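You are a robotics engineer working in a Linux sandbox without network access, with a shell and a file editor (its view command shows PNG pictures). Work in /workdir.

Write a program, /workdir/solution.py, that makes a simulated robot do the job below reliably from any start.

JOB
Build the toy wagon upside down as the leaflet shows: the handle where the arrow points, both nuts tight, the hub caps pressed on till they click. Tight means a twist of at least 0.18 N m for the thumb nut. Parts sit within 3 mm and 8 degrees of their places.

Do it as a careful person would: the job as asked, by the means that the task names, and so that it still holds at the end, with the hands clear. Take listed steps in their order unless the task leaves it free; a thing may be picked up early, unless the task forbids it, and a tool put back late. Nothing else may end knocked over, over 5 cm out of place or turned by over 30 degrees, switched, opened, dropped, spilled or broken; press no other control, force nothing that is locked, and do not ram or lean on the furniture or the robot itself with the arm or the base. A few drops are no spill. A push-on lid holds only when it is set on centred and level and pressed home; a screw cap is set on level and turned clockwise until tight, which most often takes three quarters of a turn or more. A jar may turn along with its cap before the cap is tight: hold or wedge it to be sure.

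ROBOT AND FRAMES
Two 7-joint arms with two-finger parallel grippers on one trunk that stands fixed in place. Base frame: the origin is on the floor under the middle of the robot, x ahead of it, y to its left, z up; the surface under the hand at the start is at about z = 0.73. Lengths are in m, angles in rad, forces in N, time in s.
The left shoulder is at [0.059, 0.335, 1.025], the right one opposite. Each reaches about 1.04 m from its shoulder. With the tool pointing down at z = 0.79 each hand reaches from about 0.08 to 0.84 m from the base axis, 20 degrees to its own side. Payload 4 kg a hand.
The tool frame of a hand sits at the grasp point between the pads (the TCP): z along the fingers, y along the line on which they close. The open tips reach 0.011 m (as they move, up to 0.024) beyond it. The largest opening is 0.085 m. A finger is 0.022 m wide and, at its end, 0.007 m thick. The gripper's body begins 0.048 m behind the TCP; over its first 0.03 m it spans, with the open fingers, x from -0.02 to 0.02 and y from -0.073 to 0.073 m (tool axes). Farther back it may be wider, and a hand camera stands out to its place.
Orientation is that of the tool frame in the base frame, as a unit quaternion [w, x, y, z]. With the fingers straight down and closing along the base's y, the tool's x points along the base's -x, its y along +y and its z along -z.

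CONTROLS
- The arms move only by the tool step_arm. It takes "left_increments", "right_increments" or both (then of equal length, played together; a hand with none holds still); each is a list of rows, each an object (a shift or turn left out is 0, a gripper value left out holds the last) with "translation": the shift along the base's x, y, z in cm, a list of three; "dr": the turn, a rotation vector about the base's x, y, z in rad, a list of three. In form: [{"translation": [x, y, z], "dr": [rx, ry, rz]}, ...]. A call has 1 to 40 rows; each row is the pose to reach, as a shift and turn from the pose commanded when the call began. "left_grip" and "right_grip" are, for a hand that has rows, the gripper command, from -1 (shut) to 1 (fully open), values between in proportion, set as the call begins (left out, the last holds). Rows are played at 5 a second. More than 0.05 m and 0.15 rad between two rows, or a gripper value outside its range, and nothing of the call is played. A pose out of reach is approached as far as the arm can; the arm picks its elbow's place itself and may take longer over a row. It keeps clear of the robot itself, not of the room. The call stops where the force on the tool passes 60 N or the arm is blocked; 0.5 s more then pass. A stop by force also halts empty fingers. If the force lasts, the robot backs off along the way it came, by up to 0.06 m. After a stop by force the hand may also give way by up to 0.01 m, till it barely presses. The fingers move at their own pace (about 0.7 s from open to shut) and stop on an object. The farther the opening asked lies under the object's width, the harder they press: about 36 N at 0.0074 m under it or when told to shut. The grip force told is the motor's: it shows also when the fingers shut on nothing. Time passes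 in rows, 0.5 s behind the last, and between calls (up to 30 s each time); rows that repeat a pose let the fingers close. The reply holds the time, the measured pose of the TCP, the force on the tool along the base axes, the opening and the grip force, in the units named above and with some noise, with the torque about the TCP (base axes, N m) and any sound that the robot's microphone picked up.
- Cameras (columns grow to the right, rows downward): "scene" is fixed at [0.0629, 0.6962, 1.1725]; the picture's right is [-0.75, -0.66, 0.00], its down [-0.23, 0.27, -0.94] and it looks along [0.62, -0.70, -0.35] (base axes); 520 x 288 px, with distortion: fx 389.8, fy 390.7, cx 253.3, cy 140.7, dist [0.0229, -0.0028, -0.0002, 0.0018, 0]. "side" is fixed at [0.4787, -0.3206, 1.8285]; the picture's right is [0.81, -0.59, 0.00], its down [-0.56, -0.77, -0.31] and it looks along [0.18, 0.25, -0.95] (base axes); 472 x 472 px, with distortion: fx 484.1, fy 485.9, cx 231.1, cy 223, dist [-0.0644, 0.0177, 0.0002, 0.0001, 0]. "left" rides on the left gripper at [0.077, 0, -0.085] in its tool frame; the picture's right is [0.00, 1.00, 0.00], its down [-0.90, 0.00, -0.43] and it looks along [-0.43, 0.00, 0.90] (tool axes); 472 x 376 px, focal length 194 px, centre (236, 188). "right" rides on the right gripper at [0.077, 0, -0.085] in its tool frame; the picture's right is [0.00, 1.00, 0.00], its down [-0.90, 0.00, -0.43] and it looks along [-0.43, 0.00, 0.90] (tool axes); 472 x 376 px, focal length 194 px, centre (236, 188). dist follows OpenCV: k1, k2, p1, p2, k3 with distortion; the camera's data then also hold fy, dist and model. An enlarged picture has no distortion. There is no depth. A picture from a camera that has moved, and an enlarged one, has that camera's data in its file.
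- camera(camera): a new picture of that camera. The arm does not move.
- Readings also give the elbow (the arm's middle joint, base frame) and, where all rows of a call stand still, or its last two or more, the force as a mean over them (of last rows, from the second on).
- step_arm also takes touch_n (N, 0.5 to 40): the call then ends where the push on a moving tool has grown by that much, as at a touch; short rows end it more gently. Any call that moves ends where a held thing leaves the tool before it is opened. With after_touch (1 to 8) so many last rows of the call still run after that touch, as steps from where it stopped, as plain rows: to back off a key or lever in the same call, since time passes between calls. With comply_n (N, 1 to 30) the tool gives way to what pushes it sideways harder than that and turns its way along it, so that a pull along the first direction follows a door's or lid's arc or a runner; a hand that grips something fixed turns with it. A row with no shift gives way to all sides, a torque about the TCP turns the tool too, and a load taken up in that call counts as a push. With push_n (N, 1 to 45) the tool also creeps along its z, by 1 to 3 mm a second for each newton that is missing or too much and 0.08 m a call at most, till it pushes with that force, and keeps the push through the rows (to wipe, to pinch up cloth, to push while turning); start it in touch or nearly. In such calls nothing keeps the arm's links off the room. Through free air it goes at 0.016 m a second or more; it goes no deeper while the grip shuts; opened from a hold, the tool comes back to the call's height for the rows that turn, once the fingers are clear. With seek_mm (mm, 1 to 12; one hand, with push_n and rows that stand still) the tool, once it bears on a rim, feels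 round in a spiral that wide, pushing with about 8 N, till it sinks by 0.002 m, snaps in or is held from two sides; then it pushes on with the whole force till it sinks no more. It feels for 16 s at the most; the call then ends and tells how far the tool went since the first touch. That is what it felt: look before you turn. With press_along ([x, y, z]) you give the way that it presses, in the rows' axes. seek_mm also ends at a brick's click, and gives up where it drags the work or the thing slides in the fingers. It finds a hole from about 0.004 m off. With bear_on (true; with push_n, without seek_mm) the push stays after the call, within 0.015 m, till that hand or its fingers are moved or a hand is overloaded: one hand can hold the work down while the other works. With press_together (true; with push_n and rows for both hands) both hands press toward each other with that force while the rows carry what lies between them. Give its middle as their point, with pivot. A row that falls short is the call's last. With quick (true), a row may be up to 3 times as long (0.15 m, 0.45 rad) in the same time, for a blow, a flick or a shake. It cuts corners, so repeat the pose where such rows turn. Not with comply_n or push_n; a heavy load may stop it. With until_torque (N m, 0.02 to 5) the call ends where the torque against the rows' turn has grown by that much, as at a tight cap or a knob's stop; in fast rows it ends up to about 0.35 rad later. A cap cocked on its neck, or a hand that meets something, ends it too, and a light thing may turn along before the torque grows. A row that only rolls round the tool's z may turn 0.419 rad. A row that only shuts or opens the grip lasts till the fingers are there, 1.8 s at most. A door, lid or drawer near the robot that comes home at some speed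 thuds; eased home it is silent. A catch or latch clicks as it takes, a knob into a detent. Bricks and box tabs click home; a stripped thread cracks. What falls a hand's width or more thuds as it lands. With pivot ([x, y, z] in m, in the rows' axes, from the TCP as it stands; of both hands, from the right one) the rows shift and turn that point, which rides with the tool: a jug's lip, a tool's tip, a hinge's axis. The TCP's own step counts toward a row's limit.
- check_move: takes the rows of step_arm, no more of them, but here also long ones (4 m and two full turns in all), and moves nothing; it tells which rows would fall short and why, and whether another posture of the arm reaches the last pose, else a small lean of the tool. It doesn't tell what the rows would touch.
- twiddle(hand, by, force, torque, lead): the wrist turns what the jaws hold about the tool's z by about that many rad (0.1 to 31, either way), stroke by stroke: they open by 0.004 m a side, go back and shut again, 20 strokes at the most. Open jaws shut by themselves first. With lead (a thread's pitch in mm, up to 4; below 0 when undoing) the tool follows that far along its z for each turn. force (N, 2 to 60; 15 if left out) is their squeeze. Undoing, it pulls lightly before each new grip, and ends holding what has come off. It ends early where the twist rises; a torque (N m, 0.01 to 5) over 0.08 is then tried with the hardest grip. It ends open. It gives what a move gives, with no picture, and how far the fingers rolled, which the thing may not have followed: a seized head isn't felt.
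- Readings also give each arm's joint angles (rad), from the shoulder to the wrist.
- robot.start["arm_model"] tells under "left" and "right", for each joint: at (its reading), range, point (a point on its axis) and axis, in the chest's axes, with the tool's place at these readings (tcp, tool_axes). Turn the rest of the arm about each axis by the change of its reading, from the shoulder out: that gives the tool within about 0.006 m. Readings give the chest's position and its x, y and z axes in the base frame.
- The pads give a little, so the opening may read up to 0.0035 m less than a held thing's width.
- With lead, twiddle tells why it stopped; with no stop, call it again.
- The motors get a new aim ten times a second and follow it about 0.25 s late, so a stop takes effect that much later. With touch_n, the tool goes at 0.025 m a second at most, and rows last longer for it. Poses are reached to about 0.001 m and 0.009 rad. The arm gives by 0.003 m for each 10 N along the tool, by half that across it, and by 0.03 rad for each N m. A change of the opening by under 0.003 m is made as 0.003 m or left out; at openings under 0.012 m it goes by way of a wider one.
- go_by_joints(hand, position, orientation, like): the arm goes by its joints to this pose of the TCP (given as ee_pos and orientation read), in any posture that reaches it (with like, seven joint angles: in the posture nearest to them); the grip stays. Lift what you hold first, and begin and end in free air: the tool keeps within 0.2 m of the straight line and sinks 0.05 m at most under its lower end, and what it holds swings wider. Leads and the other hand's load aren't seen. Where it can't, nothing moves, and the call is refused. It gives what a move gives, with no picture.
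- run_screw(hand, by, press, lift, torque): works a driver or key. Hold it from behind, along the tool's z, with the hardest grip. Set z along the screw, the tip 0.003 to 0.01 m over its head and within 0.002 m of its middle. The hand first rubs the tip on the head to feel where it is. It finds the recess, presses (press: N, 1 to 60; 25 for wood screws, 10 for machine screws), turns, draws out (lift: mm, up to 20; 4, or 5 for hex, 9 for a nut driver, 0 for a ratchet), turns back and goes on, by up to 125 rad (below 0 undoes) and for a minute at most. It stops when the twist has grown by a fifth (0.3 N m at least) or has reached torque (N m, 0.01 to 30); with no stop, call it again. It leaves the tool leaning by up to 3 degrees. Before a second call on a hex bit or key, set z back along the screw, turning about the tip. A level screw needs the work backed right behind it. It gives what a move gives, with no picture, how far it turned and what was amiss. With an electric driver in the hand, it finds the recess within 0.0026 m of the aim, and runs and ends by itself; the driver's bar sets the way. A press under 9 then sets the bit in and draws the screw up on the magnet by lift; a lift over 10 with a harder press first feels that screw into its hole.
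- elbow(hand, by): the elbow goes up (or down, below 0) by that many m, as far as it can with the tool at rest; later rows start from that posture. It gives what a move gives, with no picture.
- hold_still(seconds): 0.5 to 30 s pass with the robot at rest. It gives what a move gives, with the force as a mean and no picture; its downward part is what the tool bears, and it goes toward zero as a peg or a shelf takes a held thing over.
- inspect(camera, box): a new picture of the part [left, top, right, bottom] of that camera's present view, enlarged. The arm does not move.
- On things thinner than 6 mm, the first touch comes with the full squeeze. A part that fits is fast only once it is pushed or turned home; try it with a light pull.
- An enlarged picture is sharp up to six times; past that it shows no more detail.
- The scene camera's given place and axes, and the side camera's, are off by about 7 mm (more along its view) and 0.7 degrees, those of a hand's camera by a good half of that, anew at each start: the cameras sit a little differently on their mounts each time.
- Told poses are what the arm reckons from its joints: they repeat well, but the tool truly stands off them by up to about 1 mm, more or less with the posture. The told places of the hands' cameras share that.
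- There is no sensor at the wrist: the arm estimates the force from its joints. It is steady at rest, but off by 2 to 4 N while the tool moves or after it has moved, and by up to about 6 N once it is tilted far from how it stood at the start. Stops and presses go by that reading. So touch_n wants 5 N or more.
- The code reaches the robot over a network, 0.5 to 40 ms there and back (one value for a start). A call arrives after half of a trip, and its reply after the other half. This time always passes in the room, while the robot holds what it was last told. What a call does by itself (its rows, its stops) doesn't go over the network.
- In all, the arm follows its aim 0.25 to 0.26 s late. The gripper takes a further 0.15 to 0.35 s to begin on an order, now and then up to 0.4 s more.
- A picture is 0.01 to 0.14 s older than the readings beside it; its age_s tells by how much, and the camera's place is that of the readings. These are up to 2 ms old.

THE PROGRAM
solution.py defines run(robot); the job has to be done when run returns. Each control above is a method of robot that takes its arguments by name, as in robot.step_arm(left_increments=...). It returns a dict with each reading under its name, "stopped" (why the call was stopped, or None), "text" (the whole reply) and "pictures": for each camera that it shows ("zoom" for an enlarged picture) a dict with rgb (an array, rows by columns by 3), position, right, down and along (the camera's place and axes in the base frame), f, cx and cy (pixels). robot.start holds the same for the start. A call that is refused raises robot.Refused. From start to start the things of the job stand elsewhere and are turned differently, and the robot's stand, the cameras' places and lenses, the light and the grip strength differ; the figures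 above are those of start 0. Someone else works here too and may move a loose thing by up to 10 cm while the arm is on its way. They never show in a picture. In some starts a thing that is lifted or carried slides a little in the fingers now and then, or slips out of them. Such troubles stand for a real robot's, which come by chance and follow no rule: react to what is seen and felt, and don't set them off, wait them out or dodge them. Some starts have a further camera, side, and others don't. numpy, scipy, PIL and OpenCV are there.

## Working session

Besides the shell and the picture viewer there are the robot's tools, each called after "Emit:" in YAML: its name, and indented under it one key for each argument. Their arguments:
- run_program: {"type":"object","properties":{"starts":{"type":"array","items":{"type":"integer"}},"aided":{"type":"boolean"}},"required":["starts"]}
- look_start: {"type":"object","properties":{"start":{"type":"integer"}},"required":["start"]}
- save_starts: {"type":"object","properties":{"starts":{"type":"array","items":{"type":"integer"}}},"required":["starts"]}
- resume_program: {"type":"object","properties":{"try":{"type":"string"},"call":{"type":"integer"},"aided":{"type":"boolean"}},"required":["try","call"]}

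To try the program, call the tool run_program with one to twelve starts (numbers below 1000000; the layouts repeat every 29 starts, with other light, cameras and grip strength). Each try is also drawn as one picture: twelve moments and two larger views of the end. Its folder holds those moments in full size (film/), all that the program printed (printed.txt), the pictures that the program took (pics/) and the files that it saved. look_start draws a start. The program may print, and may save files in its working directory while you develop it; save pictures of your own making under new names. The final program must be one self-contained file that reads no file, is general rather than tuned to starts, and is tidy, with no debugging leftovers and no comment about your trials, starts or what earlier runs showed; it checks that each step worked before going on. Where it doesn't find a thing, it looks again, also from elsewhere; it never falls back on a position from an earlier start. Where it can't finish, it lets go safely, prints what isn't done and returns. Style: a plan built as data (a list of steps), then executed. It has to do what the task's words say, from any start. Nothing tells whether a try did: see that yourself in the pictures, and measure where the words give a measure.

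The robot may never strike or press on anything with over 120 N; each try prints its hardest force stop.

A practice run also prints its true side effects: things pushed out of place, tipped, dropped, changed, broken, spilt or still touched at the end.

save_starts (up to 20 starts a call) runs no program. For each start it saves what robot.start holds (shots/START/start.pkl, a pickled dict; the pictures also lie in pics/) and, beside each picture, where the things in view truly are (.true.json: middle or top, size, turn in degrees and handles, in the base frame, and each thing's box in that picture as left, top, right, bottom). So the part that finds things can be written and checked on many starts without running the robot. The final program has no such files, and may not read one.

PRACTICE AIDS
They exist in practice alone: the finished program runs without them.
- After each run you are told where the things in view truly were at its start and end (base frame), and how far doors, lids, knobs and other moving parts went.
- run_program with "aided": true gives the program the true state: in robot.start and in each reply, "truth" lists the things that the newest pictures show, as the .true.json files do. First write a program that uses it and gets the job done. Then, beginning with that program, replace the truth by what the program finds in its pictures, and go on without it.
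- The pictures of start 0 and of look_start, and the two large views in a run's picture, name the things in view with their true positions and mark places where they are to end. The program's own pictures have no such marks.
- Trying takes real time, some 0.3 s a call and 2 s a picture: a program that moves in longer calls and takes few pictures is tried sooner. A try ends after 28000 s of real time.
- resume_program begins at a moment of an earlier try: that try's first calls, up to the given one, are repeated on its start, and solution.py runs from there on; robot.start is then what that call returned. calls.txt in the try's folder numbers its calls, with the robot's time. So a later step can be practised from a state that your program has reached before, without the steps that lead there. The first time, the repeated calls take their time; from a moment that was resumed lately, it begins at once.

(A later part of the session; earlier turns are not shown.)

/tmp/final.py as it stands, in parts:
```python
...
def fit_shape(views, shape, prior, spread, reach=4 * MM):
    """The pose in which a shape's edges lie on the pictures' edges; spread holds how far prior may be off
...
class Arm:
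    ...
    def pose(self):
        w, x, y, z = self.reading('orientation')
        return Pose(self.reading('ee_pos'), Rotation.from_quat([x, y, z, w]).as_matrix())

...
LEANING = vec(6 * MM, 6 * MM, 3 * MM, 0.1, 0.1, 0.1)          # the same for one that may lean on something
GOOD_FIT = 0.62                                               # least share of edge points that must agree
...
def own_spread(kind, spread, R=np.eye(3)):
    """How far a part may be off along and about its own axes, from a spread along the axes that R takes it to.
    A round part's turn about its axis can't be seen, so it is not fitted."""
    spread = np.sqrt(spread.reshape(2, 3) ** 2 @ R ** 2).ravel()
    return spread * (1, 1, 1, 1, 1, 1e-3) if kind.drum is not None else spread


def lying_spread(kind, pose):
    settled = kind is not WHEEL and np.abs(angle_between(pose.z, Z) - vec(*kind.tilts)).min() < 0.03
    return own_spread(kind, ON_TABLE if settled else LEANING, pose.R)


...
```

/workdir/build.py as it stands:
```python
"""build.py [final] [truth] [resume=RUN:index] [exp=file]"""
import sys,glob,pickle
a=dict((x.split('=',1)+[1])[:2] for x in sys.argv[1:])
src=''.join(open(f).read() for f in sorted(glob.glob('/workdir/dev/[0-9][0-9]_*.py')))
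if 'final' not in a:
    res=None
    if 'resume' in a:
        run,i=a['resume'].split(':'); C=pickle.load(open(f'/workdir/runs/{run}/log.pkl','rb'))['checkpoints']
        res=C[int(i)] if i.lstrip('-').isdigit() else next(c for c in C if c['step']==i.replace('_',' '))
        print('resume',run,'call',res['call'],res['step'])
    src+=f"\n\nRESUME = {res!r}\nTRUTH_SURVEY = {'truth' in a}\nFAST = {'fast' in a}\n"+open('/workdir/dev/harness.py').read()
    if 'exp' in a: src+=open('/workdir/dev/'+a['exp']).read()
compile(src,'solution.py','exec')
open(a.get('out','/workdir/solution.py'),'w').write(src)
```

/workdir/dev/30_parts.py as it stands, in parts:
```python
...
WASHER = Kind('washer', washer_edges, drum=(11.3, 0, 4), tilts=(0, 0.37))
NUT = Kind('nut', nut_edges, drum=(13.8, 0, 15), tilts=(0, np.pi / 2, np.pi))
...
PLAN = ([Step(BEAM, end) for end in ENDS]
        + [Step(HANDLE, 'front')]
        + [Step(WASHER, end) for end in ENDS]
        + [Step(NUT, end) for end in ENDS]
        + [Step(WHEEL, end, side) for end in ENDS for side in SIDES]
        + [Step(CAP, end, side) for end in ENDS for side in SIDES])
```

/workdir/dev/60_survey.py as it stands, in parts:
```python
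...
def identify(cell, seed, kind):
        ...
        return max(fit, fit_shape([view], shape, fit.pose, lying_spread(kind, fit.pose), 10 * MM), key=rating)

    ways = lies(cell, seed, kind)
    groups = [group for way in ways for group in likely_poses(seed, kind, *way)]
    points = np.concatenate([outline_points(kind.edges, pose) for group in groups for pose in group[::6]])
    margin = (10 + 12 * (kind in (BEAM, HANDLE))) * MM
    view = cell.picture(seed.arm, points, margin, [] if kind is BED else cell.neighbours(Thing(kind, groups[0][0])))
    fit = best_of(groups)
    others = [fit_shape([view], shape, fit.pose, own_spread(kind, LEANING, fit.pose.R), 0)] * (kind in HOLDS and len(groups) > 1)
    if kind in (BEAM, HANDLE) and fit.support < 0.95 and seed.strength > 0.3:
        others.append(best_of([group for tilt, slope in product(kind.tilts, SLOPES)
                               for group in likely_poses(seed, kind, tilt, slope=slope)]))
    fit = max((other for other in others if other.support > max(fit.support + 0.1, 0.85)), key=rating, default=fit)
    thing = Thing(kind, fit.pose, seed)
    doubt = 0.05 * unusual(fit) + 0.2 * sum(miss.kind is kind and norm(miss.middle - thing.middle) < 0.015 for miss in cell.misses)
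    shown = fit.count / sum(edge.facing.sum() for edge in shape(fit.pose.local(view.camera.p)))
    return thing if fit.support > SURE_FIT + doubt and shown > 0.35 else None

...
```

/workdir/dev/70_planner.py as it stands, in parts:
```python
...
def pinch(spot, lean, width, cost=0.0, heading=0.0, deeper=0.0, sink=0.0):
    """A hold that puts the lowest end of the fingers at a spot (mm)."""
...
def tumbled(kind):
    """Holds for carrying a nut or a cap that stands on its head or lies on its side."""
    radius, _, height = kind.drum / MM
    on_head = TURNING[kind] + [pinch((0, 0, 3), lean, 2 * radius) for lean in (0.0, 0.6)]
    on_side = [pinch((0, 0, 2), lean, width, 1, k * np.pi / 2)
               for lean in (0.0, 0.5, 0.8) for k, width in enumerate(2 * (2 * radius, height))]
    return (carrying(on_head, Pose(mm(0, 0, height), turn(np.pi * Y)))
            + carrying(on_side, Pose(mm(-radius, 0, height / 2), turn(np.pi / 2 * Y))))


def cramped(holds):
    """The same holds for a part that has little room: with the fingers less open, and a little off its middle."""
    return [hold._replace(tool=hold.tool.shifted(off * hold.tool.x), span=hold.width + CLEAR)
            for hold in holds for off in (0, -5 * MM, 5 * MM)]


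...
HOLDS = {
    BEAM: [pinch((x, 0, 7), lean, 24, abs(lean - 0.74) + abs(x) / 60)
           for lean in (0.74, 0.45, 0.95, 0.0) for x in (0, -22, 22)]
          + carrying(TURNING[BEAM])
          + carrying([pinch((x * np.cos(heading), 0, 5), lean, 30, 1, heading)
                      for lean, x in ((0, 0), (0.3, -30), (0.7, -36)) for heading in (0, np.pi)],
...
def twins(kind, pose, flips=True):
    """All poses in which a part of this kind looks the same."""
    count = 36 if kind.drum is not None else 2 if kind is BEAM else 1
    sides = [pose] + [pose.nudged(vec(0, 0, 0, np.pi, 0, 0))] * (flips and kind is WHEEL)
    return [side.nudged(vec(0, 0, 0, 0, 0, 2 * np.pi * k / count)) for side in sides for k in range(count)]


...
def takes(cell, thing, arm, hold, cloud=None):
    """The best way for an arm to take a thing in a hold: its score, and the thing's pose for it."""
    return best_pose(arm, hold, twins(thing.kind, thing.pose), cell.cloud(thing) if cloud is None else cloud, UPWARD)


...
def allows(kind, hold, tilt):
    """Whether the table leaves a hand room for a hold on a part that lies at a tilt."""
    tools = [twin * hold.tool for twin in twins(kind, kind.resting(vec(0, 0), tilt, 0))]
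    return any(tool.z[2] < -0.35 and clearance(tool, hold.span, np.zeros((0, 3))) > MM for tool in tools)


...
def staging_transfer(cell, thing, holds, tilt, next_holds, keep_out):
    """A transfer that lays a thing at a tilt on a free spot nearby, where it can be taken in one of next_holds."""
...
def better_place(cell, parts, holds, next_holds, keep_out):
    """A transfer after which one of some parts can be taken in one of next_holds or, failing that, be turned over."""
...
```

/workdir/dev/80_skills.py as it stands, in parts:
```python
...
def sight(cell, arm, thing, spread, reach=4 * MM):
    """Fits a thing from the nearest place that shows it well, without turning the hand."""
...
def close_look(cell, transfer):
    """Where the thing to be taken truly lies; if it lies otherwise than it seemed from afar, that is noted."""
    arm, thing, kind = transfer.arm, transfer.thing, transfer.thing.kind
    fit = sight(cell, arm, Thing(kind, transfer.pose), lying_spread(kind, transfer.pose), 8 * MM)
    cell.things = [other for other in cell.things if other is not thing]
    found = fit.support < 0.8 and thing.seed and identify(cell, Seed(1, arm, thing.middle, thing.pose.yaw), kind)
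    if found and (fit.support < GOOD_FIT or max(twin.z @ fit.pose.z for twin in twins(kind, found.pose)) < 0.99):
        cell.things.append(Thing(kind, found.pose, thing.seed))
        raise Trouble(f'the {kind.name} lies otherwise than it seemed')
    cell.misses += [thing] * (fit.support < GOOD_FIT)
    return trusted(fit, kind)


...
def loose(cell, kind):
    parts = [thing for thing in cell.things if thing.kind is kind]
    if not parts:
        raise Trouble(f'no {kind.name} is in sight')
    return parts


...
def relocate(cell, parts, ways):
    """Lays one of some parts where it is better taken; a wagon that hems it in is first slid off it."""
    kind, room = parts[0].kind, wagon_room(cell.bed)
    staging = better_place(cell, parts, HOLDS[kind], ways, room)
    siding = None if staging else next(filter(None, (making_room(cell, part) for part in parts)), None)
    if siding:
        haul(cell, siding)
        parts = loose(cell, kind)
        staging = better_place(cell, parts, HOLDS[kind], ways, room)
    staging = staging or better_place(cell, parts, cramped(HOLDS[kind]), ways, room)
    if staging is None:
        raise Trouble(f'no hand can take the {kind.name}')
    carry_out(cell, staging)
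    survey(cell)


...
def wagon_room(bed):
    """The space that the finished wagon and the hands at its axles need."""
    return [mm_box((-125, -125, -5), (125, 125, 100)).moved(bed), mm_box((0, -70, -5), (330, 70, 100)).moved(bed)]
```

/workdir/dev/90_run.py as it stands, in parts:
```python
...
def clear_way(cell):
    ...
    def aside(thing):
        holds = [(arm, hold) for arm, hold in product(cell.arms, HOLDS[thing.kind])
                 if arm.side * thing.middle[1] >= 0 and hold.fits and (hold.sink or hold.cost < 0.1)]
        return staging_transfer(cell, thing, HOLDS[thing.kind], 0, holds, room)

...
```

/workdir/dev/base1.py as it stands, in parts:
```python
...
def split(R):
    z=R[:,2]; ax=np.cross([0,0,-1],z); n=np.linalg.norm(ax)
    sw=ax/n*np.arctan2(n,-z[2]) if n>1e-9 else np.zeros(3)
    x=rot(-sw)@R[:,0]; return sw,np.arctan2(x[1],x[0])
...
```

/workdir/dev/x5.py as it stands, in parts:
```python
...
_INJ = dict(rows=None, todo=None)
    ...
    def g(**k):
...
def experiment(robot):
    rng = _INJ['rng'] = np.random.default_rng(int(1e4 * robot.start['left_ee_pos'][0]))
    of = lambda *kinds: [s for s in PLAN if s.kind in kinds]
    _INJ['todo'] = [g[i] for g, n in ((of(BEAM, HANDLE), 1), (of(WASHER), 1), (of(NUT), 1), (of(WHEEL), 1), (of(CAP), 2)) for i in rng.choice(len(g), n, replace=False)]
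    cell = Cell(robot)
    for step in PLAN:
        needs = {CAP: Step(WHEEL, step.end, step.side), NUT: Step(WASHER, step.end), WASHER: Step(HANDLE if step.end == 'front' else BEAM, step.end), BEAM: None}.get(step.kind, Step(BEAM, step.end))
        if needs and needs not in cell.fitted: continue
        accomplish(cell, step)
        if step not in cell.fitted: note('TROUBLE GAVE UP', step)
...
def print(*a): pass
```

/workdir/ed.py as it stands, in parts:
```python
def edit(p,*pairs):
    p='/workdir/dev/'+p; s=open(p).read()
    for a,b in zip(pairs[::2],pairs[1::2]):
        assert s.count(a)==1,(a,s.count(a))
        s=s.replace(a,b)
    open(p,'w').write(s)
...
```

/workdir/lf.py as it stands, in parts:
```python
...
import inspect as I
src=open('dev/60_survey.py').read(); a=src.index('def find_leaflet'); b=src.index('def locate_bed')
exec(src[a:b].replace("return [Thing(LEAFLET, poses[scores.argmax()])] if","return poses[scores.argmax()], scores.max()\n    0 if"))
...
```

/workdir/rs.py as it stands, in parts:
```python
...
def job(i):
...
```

```bash
cd /workdir && cat ed.py && python - <<'E'
from ed import *
edit('80_skills.py', '''    kind, room = parts[0].kind, wagon_room(cell.bed)
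    staging = better_place(cell, parts, HOLDS[kind], ways, room)
''', '''    kind, room, next_holds = parts[0].kind, wagon_room(cell.bed), [(arm, hold) for _, arm, hold, _ in ways]
    staging = better_place(cell, parts, HOLDS[kind], next_holds, room)
''', '''        staging = better_place(cell, parts, HOLDS[kind], ways, room)
    staging = staging or better_place(cell, parts, cramped(HOLDS[kind]), ways, room)
''', '''        staging = better_place(cell, parts, HOLDS[kind], next_holds, room)
    staging = staging or better_place(cell, parts, cramped(HOLDS[kind]), next_holds, room)
''')
edit('90_run.py', "return staging_transfer(cell, thing, HOLDS[thing.kind], 0, holds, room)", "return better_place(cell, [thing], HOLDS[thing.kind], holds, room)")
edit('70_planner.py', "[pinch((0, 0, 3), lean, 2 * radius) for lean in (0.0, 0.6)]", "[pinch((0, 0, 2), lean, 2 * radius) for lean in (0.0, 0.6)]")
E
diff dev_bak_030/70_planner.py dev/70_planner.py; cat rs3.py st.py
```

```text
def edit(p,*pairs):
    p='/workdir/dev/'+p; s=open(p).read()
    for a,b in zip(pairs[::2],pairs[1::2]):
        assert s.count(a)==1,(a,s.count(a))
        s=s.replace(a,b)
    open(p,'w').write(s)
def redef(p,name,new):
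    """replace top-level def/class name (up to the next top-level statement after two blank lines)"""
    import re
    p='/workdir/dev/'+p; s=open(p).read()
    m=re.search(r'^(def|class) '+name+r'\b',s,re.M); assert m,name
    e=s.find('\n\n\n',m.start()); e=len(s) if e<0 else e
    s=s[:m.start()]+new.strip('\n')+(s[e:] or '\n')
    open(p,'w').write(s)
4a5,7
> CLEAR = 6 * MM        # how far each finger stands off a part before it is gripped
> LEAD_IN = 13 * MM     # how far before its bolt or axle a part is lined up
> 
6,7c9,11
< # can be fitted in it or only carried, and how far the fingers then sink along its z, to bear on what is there.
< Hold = namedtuple('Hold', 'tool width cost fits sink')
---
> # can be fitted in it or only carried, how far the fingers then sink along its z, to bear on what is there,
> # and how wide they are open as they come.
> Hold = namedtuple('Hold', 'tool width cost fits sink span')
17c21,22
<     return Hold(Pose(vec(*spot) * MM + sunk * Z - R @ toe, R), width * MM, cost, True, sink * MM)
---
>     return Hold(Pose(vec(*spot) * MM + sunk * Z - R @ toe, R), width * MM, cost, True, sink * MM,
>                 width * MM + 2 * CLEAR)
24a30,45
> def tumbled(kind):
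>     """Holds for carrying a nut or a cap that stands on its head or lies on its side."""
>     radius, _, height = kind.drum / MM
>     on_head = TURNING[kind] + [pinch((0, 0, 2), lean, 2 * radius) for lean in (0.0, 0.6)]
>     on_side = [pinch((0, 0, 2), lean, width, 1, k * np.pi / 2)
>                for lean in (0.0, 0.5, 0.8) for k, width in enumerate(2 * (2 * radius, height))]
>     return (carrying(on_head, Pose(mm(0, 0, height), turn(np.pi * Y)))
>             + carrying(on_side, Pose(mm(-radius, 0, height / 2), turn(np.pi / 2 * Y))))
> 
> 
> def cramped(holds):
>     """The same holds for a part that has little room: with the fingers less open, and a little off its middle."""
>     return [hold._replace(tool=hold.tool.shifted(off * hold.tool.x), span=hold.width + CLEAR)
>             for hold in holds for off in (0, -5 * MM, 5 * MM)]
> 
> 
30a52
>     NUT: [pinch((x, 0, 1.2), lean, 27.6, 1) for lean, x in ((1.05, 0.8), (-0.5, 6.9))],
49c71,72
<     NUT: [pinch((0, 0, 4.5), 0.0, 27.6)] + carrying([pinch((0, 0, 2), lean, 27.6) for lean in (0.5, 0.8)]),
---
>     NUT: [pinch((0, 0, 4.5), 0.0, 27.6)]
>          + carrying(TURNING[NUT] + [pinch((0, 0, 2), lean, 27.6) for lean in (0.5, 0.8)]) + tumbled(NUT),
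53,56c76
<          + carrying(TURNING[CAP] + [pinch((0, 0, 1.5), 0.0, 22)])
<          + carrying(TURNING[CAP] + [pinch((0, 0, 3), lean, 22) for lean in (0.0, 0.6)], Pose(mm(0, 0, 18), turn(np.pi * Y)))
<          + carrying([pinch((0, 0, 2), lean, width, 1, k * np.pi / 2)
<                      for lean in (0.0, 0.5) for k, width in enumerate((22, 18, 22, 18))], Pose(mm(-11, 0, 9), turn(np.pi / 2 * Y))),
---
>          + carrying(TURNING[CAP] + [pinch((0, 0, 1.5), 0.0, 22)]) + tumbled(CAP),
58,59d77
< CLEAR = 6 * MM        # how far each finger stands off a part before it is gripped
< LEAD_IN = 13 * MM     # how far before its bolt or axle a part is lined up
84c102
<         gap = min([clearance(t, hold.width + 2 * CLEAR, cloud) for t in tools] + [clearance(tool, hold.width, cloud)])
---
>         gap = min([clearance(t, hold.span, cloud) for t in tools] + [clearance(tool, hold.width, cloud)])
125c143
<     return any(tool.z[2] < -0.35 and clearance(tool, hold.width + 2 * CLEAR, np.zeros((0, 3))) > MM for tool in tools)
---
>     return any(tool.z[2] < -0.35 and clearance(tool, hold.span, np.zeros((0, 3))) > MM for tool in tools)
132c150
< def staging_transfer(cell, thing, tilt, next_holds, keep_out):
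---
> def staging_transfer(cell, thing, holds, tilt, next_holds, keep_out):
136c154
<               for hold in HOLDS[kind] if allows(kind, hold, tilt) for arm in cell.arms]
---
>               for hold in holds if allows(kind, hold, tilt) for arm in cell.arms]
151,152c169,170
< def better_place(cell, parts, ways, keep_out):
<     """A transfer after which one of some parts can be taken in one of these ways or, failing that, be turned over."""
---
> def better_place(cell, parts, holds, next_holds, keep_out):
>     """A transfer after which one of some parts can be taken in one of next_holds or, failing that, be turned over."""
154c172
<     aims = [(kind.tilts[0], [(arm, hold) for _, arm, hold, _ in ways])]
---
>     aims = [(kind.tilts[0], next_holds)]
157c175
<     return next(filter(None, (staging_transfer(cell, part, *aim, keep_out) for aim in aims for part in parts)), None)
---
>     return next(filter(None, (staging_transfer(cell, part, holds, *aim, keep_out) for aim in aims for part in parts)), None)
166c184
<         if ease > 0 and clearance(beam.pose * hold.tool, hold.width + 2 * CLEAR, cloud) > 3 * MM:
---
>         if ease > 0 and clearance(beam.pose * hold.tool, hold.span, cloud) > 3 * MM:
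"""can a part that fell on its way, and came to rest against something, be taken at all? rs3.py n"""
exec(open('/workdir/mock.py').read())
from scipy.spatial import cKDTree
def scene(i,kind,tilt):
    rng=np.random.default_rng(i); cell=mock_cell(i%20)
    steps=[s for s in PLAN if s.kind is kind]; step=steps[rng.integers(len(steps))]; cell.bed=WORKPLACE
    for s in PLAN[:PLAN.index(step)+1]:
        t=min((t for t in cell.things if t.kind is s.kind),key=lambda t:norm(t.middle-(cell.bed*s.slot).p)); cell.things.remove(t)
        if s!=step: cell.fitted.append(s)
    cell.things=[o for o in cell.things if o.kind not in (CAP,NUT) or not intrudes(o,wagon_room(cell.bed))]
    slot=cell.bed*step.slot; goal=slot.at((step.travel+LEAD_IN)*Z); others=cell.wagon()+cell.things
    def hit(d):
        c=d.cloud+.0005*Z
        for o in others:
            if norm(o.middle-d.middle)>o.kind.radius+kind.radius: continue
            if o.kind.drum is None:
                if any(b.distance(c).min()<0 for b in o.boxes): return o
            else:
                q=o.pose.local(c); r,lo,hi=o.kind.drum
                if np.any((np.hypot(q[:,0],q[:,1])<r)&(q[:,2]>lo)&(q[:,2]<hi)): return o
    while True:
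        spot=t.middle+min(rng.uniform(0,1.4),1)*(goal-t.middle)+rng.normal(0,.02,3); d=Thing(kind,kind.resting(spot,tilt,rng.uniform(-np.pi,np.pi))); deck=False
        if Thing(BED,cell.bed).boxes[0].distance(vec(*spot[:2],.75))<-.003: d=Thing(kind,d.pose.shifted(DECK*Z)); deck=True
        if hit(d): continue
        rolls=kind.drum is not None and abs(np.sin(tilt))>.9 and not deck; way=d.pose.x if rolls else level(rng.uniform(0,7)); met=None
        for k in range(int(rng.uniform(0,150 if rolls else 0 if deck else 20))):
            e=Thing(kind,d.pose.shifted(.001*way)); met=hit(e)
            if met: break
            d=e
        if d.middle[0]>.485: break
    cell.things.append(d); return cell,d,step,met.kind.name if met else 'deck' if deck else '-'
def takeable(cell,d):
    cloud=cell.cloud(d)
    return any(takes(cell,d,arm,h,cloud)[1] is not None for h in HOLDS[d.kind]+(cramped(HOLDS[d.kind]) if 'cramped' in globals() else []) for arm in cell.arms)
def job(a):
    name,tilt=a; kind=globals()[name]; bad=[]; N=int(sys.argv[1]); saved=0
    for i in range(N):
        cell,d,step,met=scene(i,kind,np.radians(tilt))
        if not takeable(cell,d):
            t=making_room(cell,d); b0=cell.bed
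            if t and met!='deck':
                cell.bed=t.target*cell.fitted[0].slot.inverse()
                if takeable(cell,d): saved+=1; continue
                cell.bed=b0
            bad.append('%d:%s%s'%(i,met,(d.middle[:2]*1000).astype(int)))
    print(name,tilt,len(bad),'of',N,'hauled',saved,*bad[:10],flush=True)
if __name__=='__main__':
    import multiprocessing as mp
    with mp.Pool(2) as P: P.map(job,[a for a in [('BEAM',0),('BEAM',90),('HANDLE',0),('WASHER',0),('NUT',0),('WHEEL',90),('WHEEL',0),('CAP',0),('CAP',90),('CAP',180)] if len(sys.argv)<3 or a[0] in sys.argv],1)
"""statistics of identify over all seeds"""
exec(open('so.py').read().split("#MAIN")[0])
ALL='all' in sys.argv
if ALL: missing=lambda cell,look:1
def job(i):
    del LOG[:]; cell=setup(*M[i]); globals()['LOOKOUTS']=[]; survey(cell); out=[]
    for e in LOG:
        k=e['kind']; v,shape,prior,f=next((x for x in e['fits'] if e['thing'] and x[3].pose is e['thing'].pose),None) or max(e['fits'],key=lambda x:x[3].merit)
        c=[o for o in cell.raw if o['name'].endswith(k.name)]; t=Thing(k,f.pose)
        mid=t.pose.at((k.cloud.min(0)+k.cloud.max(0))/2) if k is HANDLE else t.middle
        o=min(c,key=lambda o:norm(vec(*o['centre'])-mid)) if c else None
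        out.append(dict(kind=k.name,m=i,ok=bool(e['thing']),err=1000*norm((vec(*o['centre'])-mid)[:2]) if o else 0,tt=o['tilt'] if o else 0,tilt=np.degrees(angle_between(f.pose.z,Z)),sup=f.support,n=f.count,
             shown=f.count/sum(x.facing.sum() for x in shape(f.pose.local(v.camera.p))),s=e['seed'].strength,tile=tile(e),usual=e['fits'][0][3].support,askew=e['fits'][-1][3].support))
    if not ALL: print(i,M[i],report(cell).split('}')[0],cell.robot.n)
    return out
M=mosaics(); cv2.setNumThreads(1)
import multiprocessing as mp
I=[a for a in sys.argv[1:] if a[0].isdigit()]
with mp.Pool(2) as P: out=sum(P.map(job,idxs(I[0]) if I else range(len(M)),1),[])
pickle.dump(out,open('/tmp/st.pkl','wb'))
for k in ('bed','wheel','handle','beam','cap','rack','stand','nut','washer'):
    E=[e for e in out if e['kind']==k]; good=[e for e in E if e['ok'] and e['err']<8]
    print(k,len(good),'sup',np.percentile([e['sup'] for e in good],[0,10,50]),'shown',np.percentile([e['shown'] for e in good],[0,10,50]),'err',np.percentile([e['err'] for e in good],[50,90,100]))
    f=lambda e:'m%d %.2f/%.2f t%.0f/%.0f e%.0f'%(e['m'],e['sup'],e['shown'],e['tilt'],e['tt'],e['err'])
    for name,sel in (('FALSE',lambda e:e['ok'] and e['err']>=8),('REJ',lambda e:not e['ok'] and e['err']<8 and k not in('rack','stand')),('TILT',lambda e:e['ok'] and e['err']<8 and abs(e['tilt']-e['tt'])>7),('near',lambda e:not e['ok'] and e['err']>=8 and e['sup']>.66)):
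        if any(map(sel,E)): print('   ',name,'; '.join(f(e) for e in E if sel(e))[:600])
```

```bash
cd /workdir && python - <<'E'
from ed import *
edit('80_skills.py', '''    if found and (fit.support < GOOD_FIT or max(twin.z @ fit.pose.z for twin in twins(kind, found.pose)) < 0.99):
''', '''    tilted = found and max(twin.z @ fit.pose.z for twin in twins(kind, found.pose)) < 0.99
    if found and fit.support < GOOD_FIT or tilted and sight(cell, arm, found, lying_spread(kind, found.pose)).support > fit.support:
''')
E
nproc; (time python st.py all) 2>&1 | tail -40
```

```text
2
bed 44 sup [1. 1. 1.] shown [1. 1. 1.] err [1.25 1.98 2.67]
wheel 88 sup [0.85 0.9  0.99] shown [0.88 0.91 0.93] err [1.47 2.55 3.43]
    near m1 0.67/0.51 t63/90 e109
handle 22 sup [0.97 1.   1.  ] shown [0.94 0.99 1.  ] err [0.85 2.04 2.26]
    near m4 0.76/0.80 t13/0 e307; m4 0.75/0.76 t12/0 e308; m8 0.67/0.66 t28/0 e251; m8 0.69/0.66 t33/0 e250; m13 0.71/0.61 t19/0 e359
beam 43 sup [1. 1. 1.] shown [0.37 0.89 1.  ] err [0.88 1.61 1.95]
    near m8 0.78/0.86 t17/0 e25
cap 88 sup [0.88 0.97 1.  ] shown [0.45 0.8  1.  ] err [1.02 1.48 2.22]
    REJ m2 0.78/1.02 t90/0 e7
    TILT m3 0.88/1.00 t0/88 e1
rack 44 sup [0.78 0.97 0.98] shown [0.45 0.49 0.73] err [0. 0. 0.]
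stand 22 sup [0.88 0.91 0.95] shown [0.84 1.   1.  ] err [0. 0. 0.]
nut 44 sup [0.91 0.93 1.  ] shown [0.82 0.83 1.  ] err [1.11 1.67 1.87]
    TILT m14 1.00/0.85 t7/0 e2
washer 44 sup [0.83 0.87 0.94] shown [0.93 1.   1.  ] err [1.39 2.34 3.07]
    TILT m8 0.94/1.00 t21/170 e1
    near m0 0.83/0.34 t21/0 e221; m1 0.70/0.42 t1/0 e13; m4 0.95/0.22 t21/0 e339; m5 0.70/0.38 t21/0 e527; m6 1.00/0.24 t21/0 e388; m7 0.67/0.27 t21/0 e288; m8 0.78/0.10 t21/0 e495; m9 0.87/0.43 t21/0 e286; m10 0.74/0.39 t21/0 e266; m10 0.88/0.28 t21/0 e308; m10 0.77/0.29 t21/0 e294; m11 0.68/0.81 t0/0 e172; m12 0.87/0.26 t21/0 e657; m14 0.79/0.31 t21/0 e252; m19 0.67/0.17 t0/0 e333; m19 1.00/0.10 t21/0 e582

real	5m21.213s
user	10m17.202s
sys	0m10.983s
```

```bash
cd /workdir && python - <<'E'
from ed import *
edit('60_survey.py', '''    others = [fit_shape([view], shape, fit.pose, own_spread(kind, LEANING, fit.pose.R), 0)] * (kind in HOLDS and len(groups) > 1)
''', '''    may_lean = kind in HOLDS and kind is not NUT and len(groups) > 1
    others = [fit_shape([view], shape, fit.pose, own_spread(kind, LEANING, fit.pose.R), 0)] if may_lean else []
''')
E
sed -i "s/('NUT',0),/('NUT',0),('NUT',90),('NUT',180),/" rs3.py; cat plan.py | head -40; cat rs.py | head -40
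```

```text
exec(open('/workdir/mock.py').read())
def survey(cell): pass
_pick=pick
def pick(cell,t):
    cell.robot.width=t.hold.width; a=lambda p: np.round(t.arm.attitude(p * t.hold.tool), 2).tolist()
    if V or t.target.p[2]<.76 or t.score<MINS: print(f"   {t.arm.name} {t.thing.kind.name} {t.pose.p*1000//1} {a(t.pose)} -> {t.target.p*1000//1} {a(t.target)} score {t.score:.2f}")
    _pick(cell,t)
def tighten(cell,arm,step):
    _c=arm.creep; h=cell.other(arm); h.creep=lambda *a,**k: True; hold_down(cell,h,step); del h.creep; let_go(arm)
def squeeze(cell,step): cell.fast.add(step)
V='v' in sys.argv; MINS=-2
for n in [int(a) for a in sys.argv[1:] if a.isdigit()] or range(20):
    t0=time.time(); cell=mock_cell(n); print(n,'bed',cell.bed.p,round(cell.bed.yaw,2))
    for a in cell.arms: a.calibrated=True
    try:
        for step in PLAN:
            prepare(cell); fit_part(cell,step); [cell.park(a) for a in cell.arms]
    except Trouble as e: print('  TROUBLE',step,e)
    print('  calls',cell.robot.calls,'rows',cell.robot.rows,'cpu %.0f'%(time.time()-t0))
"""random rescue test of the planner: rs.py kind tilt n"""
exec(open('/workdir/mock.py').read())
def survey(cell): pass
_pick=pick; TR=[]
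def pick(cell,t):
    cell.robot.width=t.hold.width; a=lambda p: np.round(t.arm.attitude(p * t.hold.tool), 1).tolist()
    TR.append(f"{t.arm.name[0]} w{t.hold.width*1000:.0f} {a(t.pose)}->{(t.target.p[:2]*1000).astype(int)} {a(t.target)}")
    _pick(cell,t)
def job(i):
    rng=np.random.default_rng(i); cell=mock_cell(i%20); kind=globals()[sys.argv[1].upper()]; del TR[:]
    steps=[s for s in PLAN if s.kind is kind]; step=steps[rng.integers(len(steps))]; cell.bed=WORKPLACE
    for s in PLAN[:PLAN.index(step)+1]:
        t=min((t for t in cell.things if t.kind is s.kind),key=lambda t:norm(t.middle-(cell.bed*s.slot).p)); cell.things.remove(t)
        if s!=step: cell.fitted.append(s)
    cell.things=[o for o in cell.things if o.kind not in HOLDS or o.kind is WHEEL or not intrudes(o,[BED.boxes[0].grown(.005).moved(cell.bed)])]
    others=[o for o in cell.things if o.kind is kind]
    import copy; k2=copy.copy(kind)
    for o in others: o.kind=k2
    while True:
        u=rng.uniform(); spot=t.middle*u+(1-u)*(cell.bed*step.slot).p+rng.normal(0,.04,3); d=Thing(kind,kind.resting(spot,np.radians(float(sys.argv[2])),rng.uniform(-np.pi,np.pi)))
        if gap_to(d,cell.cloud())>.001 and d.middle[0]>.49 and not intrudes(d,Thing(BED,cell.bed).boxes): break
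    cell.things.append(d); t0=time.time()
    try: take_part(cell,step); r='ok  '
    except Trouble as e: r='FAIL'
    print(r,i,(d.middle[:2]*1000).astype(int),'z',d.pose.z[:2].round(1),'gap %.0f'%(1000*gap_to(d,cell.cloud(d))),'%.0fs'%(time.time()-t0),' | '.join(TR[:-1] if r[0]=='o' else TR),flush=True); return r[0]=='o'
import multiprocessing as mp
with mp.Pool(2) as P: R=P.map(job,range(int(sys.argv[3])),1)
print(sum(R),'of',len(R))
```

```bash
cd /workdir && (time python rs3.py 60 NUT CAP) 2>&1 | tail -12; (time python plan.py 3 5) 2>&1 | tail -12
```

```text
NUT 0 2 of 60 hauled 3 2:-[ 798 -223] 45:deck[702 -13]
NUT 180 2 of 60 hauled 3 2:-[ 798 -223] 45:deck[702 -13]
NUT 90 5 of 60 hauled 9 10:rack[ 748 -214] 15:deck[639 -33] 22:stand[ 833 -217] 45:deck[702 -13] 53:deck[693  12]
CAP 0 0 of 60 hauled 6
CAP 90 0 of 60 hauled 13
CAP 180 0 of 60 hauled 6

real	4m57.499s
user	9m16.782s
sys	0m0.590s
   left handle [820. 209. 730.] [-0.05, 0.3, -0.0] -> [765. 320. 730.] [-0.52, 0.3, -0.0] score 1.79
   right nut [ 808. -327.  730.] [0.35, 0.5, -0.0] -> [ 740. -350.  730.] [0.7, 0.5, -0.0] score 1.88
  calls 326 rows 2528 cpu 19
5 bed [0.67 0.02 0.73] -0.59
   left handle [893. 160. 730.] [-0.05, 0.45, -0.0] -> [765.  80. 730.] [-0.52, 0.45, -0.0] score 1.73
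   right washer [ 919. -217.  738.] [0.7, 0.74, -0.0] -> [528. -15. 800.] [1.68, 0.74, -0.0] score -2.01
   right nut [ 791. -339.  730.] [0.52, 0.5, -0.0] -> [ 740. -350.  730.] [0.7, 0.5, -0.0] score 1.88
  calls 317 rows 2454 cpu 17

real	0m36.562s
user	0m36.129s
sys	0m0.113s
```

```bash
cd /workdir && (timeout 280 python rs.py nut 90 10; timeout 280 python rs.py nut 180 8) 2>&1 | cut -c1-260
```

```text
multiprocessing.pool.RemoteTraceback: 
"""
Traceback (most recent call last):
  File "/workdir/rs.py", line 23, in job
    try: take_part(cell,step); r='ok  '
         ~~~~~~~~~^^^^^^^^^^^
  File "<string>", line 1719, in take_part
  File "<string>", line 1830, in prepare
  File "<string>", line 860, in calibrate
  File "<string>", line 288, in match_edges
AttributeError: 'NoneType' object has no attribute 'camera'
"""

The above exception was the direct cause of the following exception:

Traceback (most recent call last):
  File "/workdir/rs.py", line 27, in <module>
    with mp.Pool(2) as P: R=P.map(job,range(int(sys.argv[3])),1)
                            ~~~~~^^^^^^^^^^^^^^^^^^^^^^^^^^^^^^^
AttributeError: 'NoneType' object has no attribute 'camera'
multiprocessing.pool.RemoteTraceback: 
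"""
Traceback (most recent call last):
  File "/workdir/rs.py", line 23, in job
    try: take_part(cell,step); r='ok  '
         ~~~~~~~~~^^^^^^^^^^^
  File "<string>", line 1719, in take_part
  File "<string>", line 1830, in prepare
  File "<string>", line 860, in calibrate
  File "<string>", line 288, in match_edges
AttributeError: 'NoneType' object has no attribute 'camera'
"""

The above exception was the direct cause of the following exception:

Traceback (most recent call last):
  File "/workdir/rs.py", line 27, in <module>
    with mp.Pool(2) as P: R=P.map(job,range(int(sys.argv[3])),1)
                            ~~~~~^^^^^^^^^^^^^^^^^^^^^^^^^^^^^^^
AttributeError: 'NoneType' object has no attribute 'camera'
```

```bash
cd /workdir && sed -i 's/    cell.things.append(d); t0=time.time()/    cell.things.append(d); t0=time.time()\n    for a in cell.arms: a.calibrated=True/' rs.py && (timeout 280 python rs.py nut 90 10; timeout 280 python rs.py nut 180 8) 2>&1 | cut -c1-260
```

```text
ok   1 [ 708 -343] z [-0.5 -0.9] gap 30 1s r w28 [-2.1, -0.5, -0.0]->[ 710 -350] [1.4, 1.1, -0.0]
ok   2 [ 696 -202] z [ 1.  -0.1] gap 8 3s r w28 [-0.1, 0.0, -0.0]->[ 650 -252] [-1.6, 0.0, -0.0] | r w28 [1.6, 1.1, 0.0]->[ 650 -260] [1.2, -0.5, -0.0]
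ok   3 [ 717 -111] z [-0.4 -0.9] gap 24 4s r w15 [-0.4, 0.1, -0.0]->[ 650 -252] [-0.0, -0.2, -0.0] | r w28 [1.6, 1.1, 0.0]->[ 650 -290] [1.7, -0.5, -0.0]
ok   4 [ 663 -385] z [0.6 0.8] gap 30 2s r w28 [1.0, 0.0, -0.0]->[ 650 -372] [-1.6, 0.0, -0.0] | r w28 [1.6, 1.1, 0.0]->[ 650 -380] [-1.0, -0.5, -0.0]
ok   0 [ 699 -107] z [0.5 0.9] gap 19 12s r w15 [-0.5, -0.1, -0.0]->[ 773 -133] [2.6, -0.2, -0.0] | r w28 [-2.1, -0.5, -0.0]->[ 740 -380] [1.2, 1.0, -0.0]
FAIL 5 [ 686 -117] z [ 0.8 -0.6] gap 30 3s r w15 [1.0, 0.3, -0.0]->[ 650 -162] [-0.0, -0.2, -0.0]
ok   7 [ 598 -326] z [0.7 0.7] gap 30 2s r w28 [0.8, -0.5, -0.0]->[ 710 -320] [1.4, 1.1, -0.0]
ok   6 [ 642 -242] z [-0.1  1. ] gap 30 3s r w28 [1.6, -0.5, -0.0]->[ 740 -410] [1.2, 1.0, -0.0]
ok   8 [ 654 -399] z [-0.6 -0.8] gap 30 1s r w28 [-2.3, -0.5, -0.0]->[ 680 -410] [1.4, 1.1, -0.0]
ok   9 [ 594 -236] z [-0.1 -1. ] gap 30 2s r w28 [1.5, 1.1, 0.0]->[ 590 -230] [0.5, -0.5, -0.0]
9 of 10
ok   1 [ 708 -343] z [-0. -0.] gap 30 3s r w28 [1.4, 1.1, 0.0]->[ 680 -342] [1.6, -0.5, 0.0] | r w28 [1.6, 1.1, 0.0]->[ 680 -350] [1.6, -0.5, -0.0]
ok   2 [ 696 -202] z [ 0. -0.] gap 2 14s r w28 [3.2, -0.5, 0.0]->[ 650 -297] [1.6, 1.1, -0.0] | r w28 [1.6, -0.5, -0.0]->[ 710 -380] [1.4, 1.1, -0.0]
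FAIL 0 [ 699 -107] z [0. 0.] gap 30 25s r w28 [-1.6, -0.5, 0.0]->[ 593 -236] [2.1, 1.1, -0.0]
ok   4 [ 663 -385] z [0. 0.] gap 30 2s r w28 [1.5, 1.1, -0.0]->[ 650 -372] [1.6, -0.5, 0.0] | r w28 [1.6, 1.1, 0.0]->[ 650 -380] [-1.0, -0.5, -0.0]
ok   3 [ 717 -111] z [-0. -0.] gap 19 17s r w28 [3.1, -0.5, 0.0]->[ 680 -327] [1.6, 1.1, -0.0] | l w22 [-1.0, -0.0, -0.0]->[590 140] [-0.5, -0.0, -0.0] | r w28 [1.6, -0.5, -0.0]->[ 680 -320] [1.6, 1.1, -0.0]
ok   6 [ 642 -242] z [-0.  0.] gap 30 3s r w28 [1.5, 1.1, 0.0]->[ 620 -222] [1.6, -0.5, 0.0] | r w28 [1.6, 1.1, 0.0]->[ 620 -230] [1.6, -0.5, -0.0]
ok   7 [ 598 -326] z [0. 0.] gap 30 2s r w28 [1.8, 1.1, -0.0]->[ 590 -312] [1.6, -0.5, 0.0] | r w28 [1.6, 1.1, 0.0]->[ 590 -320] [0.2, -0.5, -0.0]
FAIL 5 [ 686 -117] z [ 0. -0.] gap 27 13s r w28 [3.2, -0.5, 0.0]->[ 650 -237] [1.6, 1.1, -0.0]
6 of 8
```

```bash
cd /workdir && cat mock.py && cat > /tmp/rsd.py <<'E'
src=open('/workdir/rs.py').read().split('import multiprocessing')[0].replace("except Trouble as e: r='FAIL'","except Trouble as e: r='FAIL'; print(e); globals().update(CELL=cell,STEP=step)")
exec(src)
_haul=haul
def haul(cell,t): _haul(cell,t); TR.append('HAUL %s'%(cell.bed.p[:2]*1000).astype(int))
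job(int(sys.argv[3]))
cell=CELL; d=loose(cell,NUT)[0]; print(d.pose.p,d.pose.z,d.middle)
for i,h in enumerate(HOLDS[NUT]):
    print(i,h.width,allows(NUT,h,0),allows(NUT,h,np.pi/2),[round(takes(cell,d,a,h)[0],2) for a in cell.arms])
E
python /tmp/rsd.py nut 90 5; python /tmp/rsd.py nut 180 5
```

```text
"""Kinematic mock: checks the planner on saved layouts."""
import sys,glob,json,pickle,time
sys.path.insert(0,'/workdir')
exec(''.join(open(f).read() for f in sorted(glob.glob('/workdir/dev/[0-9][0-9]_*.py'))))
H=open('/workdir/dev/harness.py').read()
exec(H[H.index('def truth_things'):H.index('def truth_survey')])
np.set_printoptions(precision=2,suppress=True,linewidth=200)
def layout(s):
    T={}
    for f in glob.glob(f'/workdir/shots/{s}/pics/*.true.json'):
        for t in json.load(open(f))['things']: T[(t['name'],tuple(t['centre']))]=t
    found=truth_things(T.values()); fx=[]
    for kind, fix, side in ((WHEEL, RACK, 1), (WHEEL, RACK, -1), (WASHER, STAND, 0)):
        P=[t.pose.p for t in found if t.kind is kind and t.pose.p[1] * side >= 0]
        if len(P)==2: a,b=P; fx.append(Thing(fix, upright(vec(*(a + b)[:2] / 2, TABLE), bearing(b - a))))
    return next(t.pose for t in found if t.kind is BED), fx+[t for t in found if t.kind is not BED]
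class Robot:
    Refused=KeyError
    def __init__(s,n):
        s.start=pickle.load(open(f'/workdir/shots/{n}/start.pkl','rb')); s.r=dict(s.start); s.r['stopped']=None; s.calls=0; s.rows=0; s.worst=1; s.width=0.02
    def step_arm(s,**k):
        s.calls+=1
        for arm in s.cell.arms:
            h=arm.name
            if h+'_increments' in k:
                p0=arm.pose; s.rows+=len(k[h+'_increments'])
                for row in k[h+'_increments']:
                    P=Pose(p0.p+np.array(row['translation'])/100,turn(row['dr'])@p0.R)
                    d=norm(P.p-WRIST*P.z-arm.shoulder)
                    w=arm.wrist_joints(P)
                    if (abs(w[0])>2.3 or w[1]<.15 or w[1]>1.95 or abs(w[2])>2.8): print('   WRIST',h,np.round(w,2),P.p,arm.attitude(P)); 
                    if d>0.733: print('   OUT OF REACH',h,round(d,3),P.p,arm.attitude(P)); break
                s.r[h+'_ee_pos']=P.p; q=Rotation.from_matrix(P.R).as_quat(); s.r[h+'_orientation']=[q[3],*q[:3]]
            if h+'_grip' in k: s.r[h+'_grip_width']=(k[h+'_grip']+1)/2*OPEN or s.width
        return dict(s.r)
    def go_by_joints(s,hand,position,orientation,like):
        s.r[hand+'_ee_pos']=np.array(position); s.r[hand+'_orientation']=orientation; s.r[hand+'_joint angles']=np.array(like); return dict(s.r)
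    def elbow(s,**k): return dict(s.r)
def mock_cell(n):
    r=Robot(n); cell=r.cell=Cell(r); cell.bed,cell.things=layout(n)
    cell.picture=lambda *a: None
    globals()['fit_shape']=lambda v,s,prior,*a: Fit(prior,1,100)
    for arm in cell.arms: arm.straighten()
    return cell
the fingers did not close on the beam
FAIL 5 [ 686 -117] z [ 0.8 -0.6] gap 30 3s HAUL [572  20] | r w15 [1.0, 0.3, -0.0]->[ 650 -162] [-0.0, -0.2, -0.0]
[ 0.65 -0.16  0.74] [ 0. -1.  0.] [ 0.65 -0.17  0.74]
0 0.027600000000000003 True False [-inf, -inf]
1 0.027600000000000003 True True [-inf, np.float64(1.87)]
2 0.027600000000000003 True True [-inf, -inf]
3 0.027600000000000003 True False [-inf, -inf]
4 0.027600000000000003 True False [-inf, -inf]
5 0.027600000000000003 False True [-inf, -inf]
6 0.027600000000000003 False True [-inf, -inf]
7 0.027600000000000003 False False [-inf, -inf]
8 0.027600000000000003 False False [-inf, -inf]
9 0.027600000000000003 False True [-inf, np.float64(1.89)]
10 0.015 False True [-inf, np.float64(1.04)]
11 0.027600000000000003 False True [-inf, np.float64(1.8)]
12 0.015 False True [-inf, np.float64(1.96)]
13 0.027600000000000003 False True [-inf, np.float64(1.65)]
14 0.015 False True [-inf, np.float64(1.18)]
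15 0.027600000000000003 False True [np.float64(1.2), np.float64(1.47)]
16 0.015 False True [-inf, np.float64(1.97)]
17 0.027600000000000003 False True [-inf, np.float64(1.23)]
18 0.015 False True [-inf, np.float64(1.82)]
19 0.027600000000000003 False True [-inf, -inf]
20 0.015 False True [-inf, np.float64(1.97)]
the fingers did not close on the beam
FAIL 5 [ 686 -117] z [ 0. -0.] gap 27 12s HAUL [598  45] | r w28 [3.2, -0.5, 0.0]->[ 650 -237] [1.6, 1.1, -0.0]
[ 0.65 -0.24  0.74] [0. 1. 0.] [ 0.65 -0.23  0.74]
0 0.027600000000000003 True False [-inf, -inf]
1 0.027600000000000003 True True [np.float64(-0.13), np.float64(1.38)]
2 0.027600000000000003 True True [-inf, -inf]
3 0.027600000000000003 True False [-inf, -inf]
4 0.027600000000000003 True False [-inf, -inf]
5 0.027600000000000003 False True [-inf, np.float64(1.88)]
6 0.027600000000000003 False True [-inf, np.float64(1.35)]
7 0.027600000000000003 False False [-inf, -inf]
8 0.027600000000000003 False False [-inf, -inf]
9 0.027600000000000003 False True [-inf, np.float64(1.8)]
10 0.015 False True [-inf, np.float64(1.97)]
11 0.027600000000000003 False True [-inf, np.float64(1.88)]
12 0.015 False True [-inf, -inf]
13 0.027600000000000003 False True [-inf, np.float64(0.66)]
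14 0.015 False True [-inf, np.float64(1.97)]
15 0.027600000000000003 False True [-inf, np.float64(1.38)]
16 0.015 False True [-inf, np.float64(0.93)]
17 0.027600000000000003 False True [-inf, -inf]
18 0.015 False True [-inf, np.float64(1.97)]
19 0.027600000000000003 False True [-inf, np.float64(1.53)]
20 0.015 False True [-inf, np.float64(1.51)]
```

```bash
cd /workdir && python - <<'E'
s=open('dev/x5.py').read()
a=s.index("    _INJ['todo'] = [g[i]"); b=s.index('\n',a)
s=s[:a]+"    _INJ['todo'] = of(NUT) * 2 + [of(WASHER)[rng.integers(2)]]"+s[b:]
s=s.replace("    for step in PLAN:\n        needs","    for step in PLAN[:7]:\n        needs")
open('dev/x8.py','w').write(s)
E
python build.py fast exp=x8.py && cat dr.py
```

```text
import glob,re,sys
for f in sorted(glob.glob(f'/workdir/runs/{sys.argv[1]}_*/out.txt')):
    L=open(f).read().split('\n'); print('==',f[-11:-8],[l for l in L if l.startswith('END')][0].split('calls')[1], [l[:100] for l in L if 'Error' in l])
    cur=None; out=[]; step=None
    for i,l in enumerate(L):
        l=re.sub(' +',' ',l)
        if l.startswith('fit_part'):
            s=l.split(' [')[0][9:]
            if s!=step: cur=None
            step=s
        if not l.startswith('TROUBLE'): continue
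        if cur is None: cur=[f'{i+1} {step}:']; out.append(cur)
        t=l[8:]
        if 'INJECTED' in t: t='DROP'+t.split(' at ')[1]
        elif 'LIES' in t or 'slipped' in t and cur[-1].startswith('DROP'): continue
        if t not in cur: cur.append(t)
    n=0
    for c in out:
        if len(c)>2 or not c[1].startswith('DROP'): print('  ',' | '.join(c)[:330])
        else: n+=1
    print('   clean',n)
```

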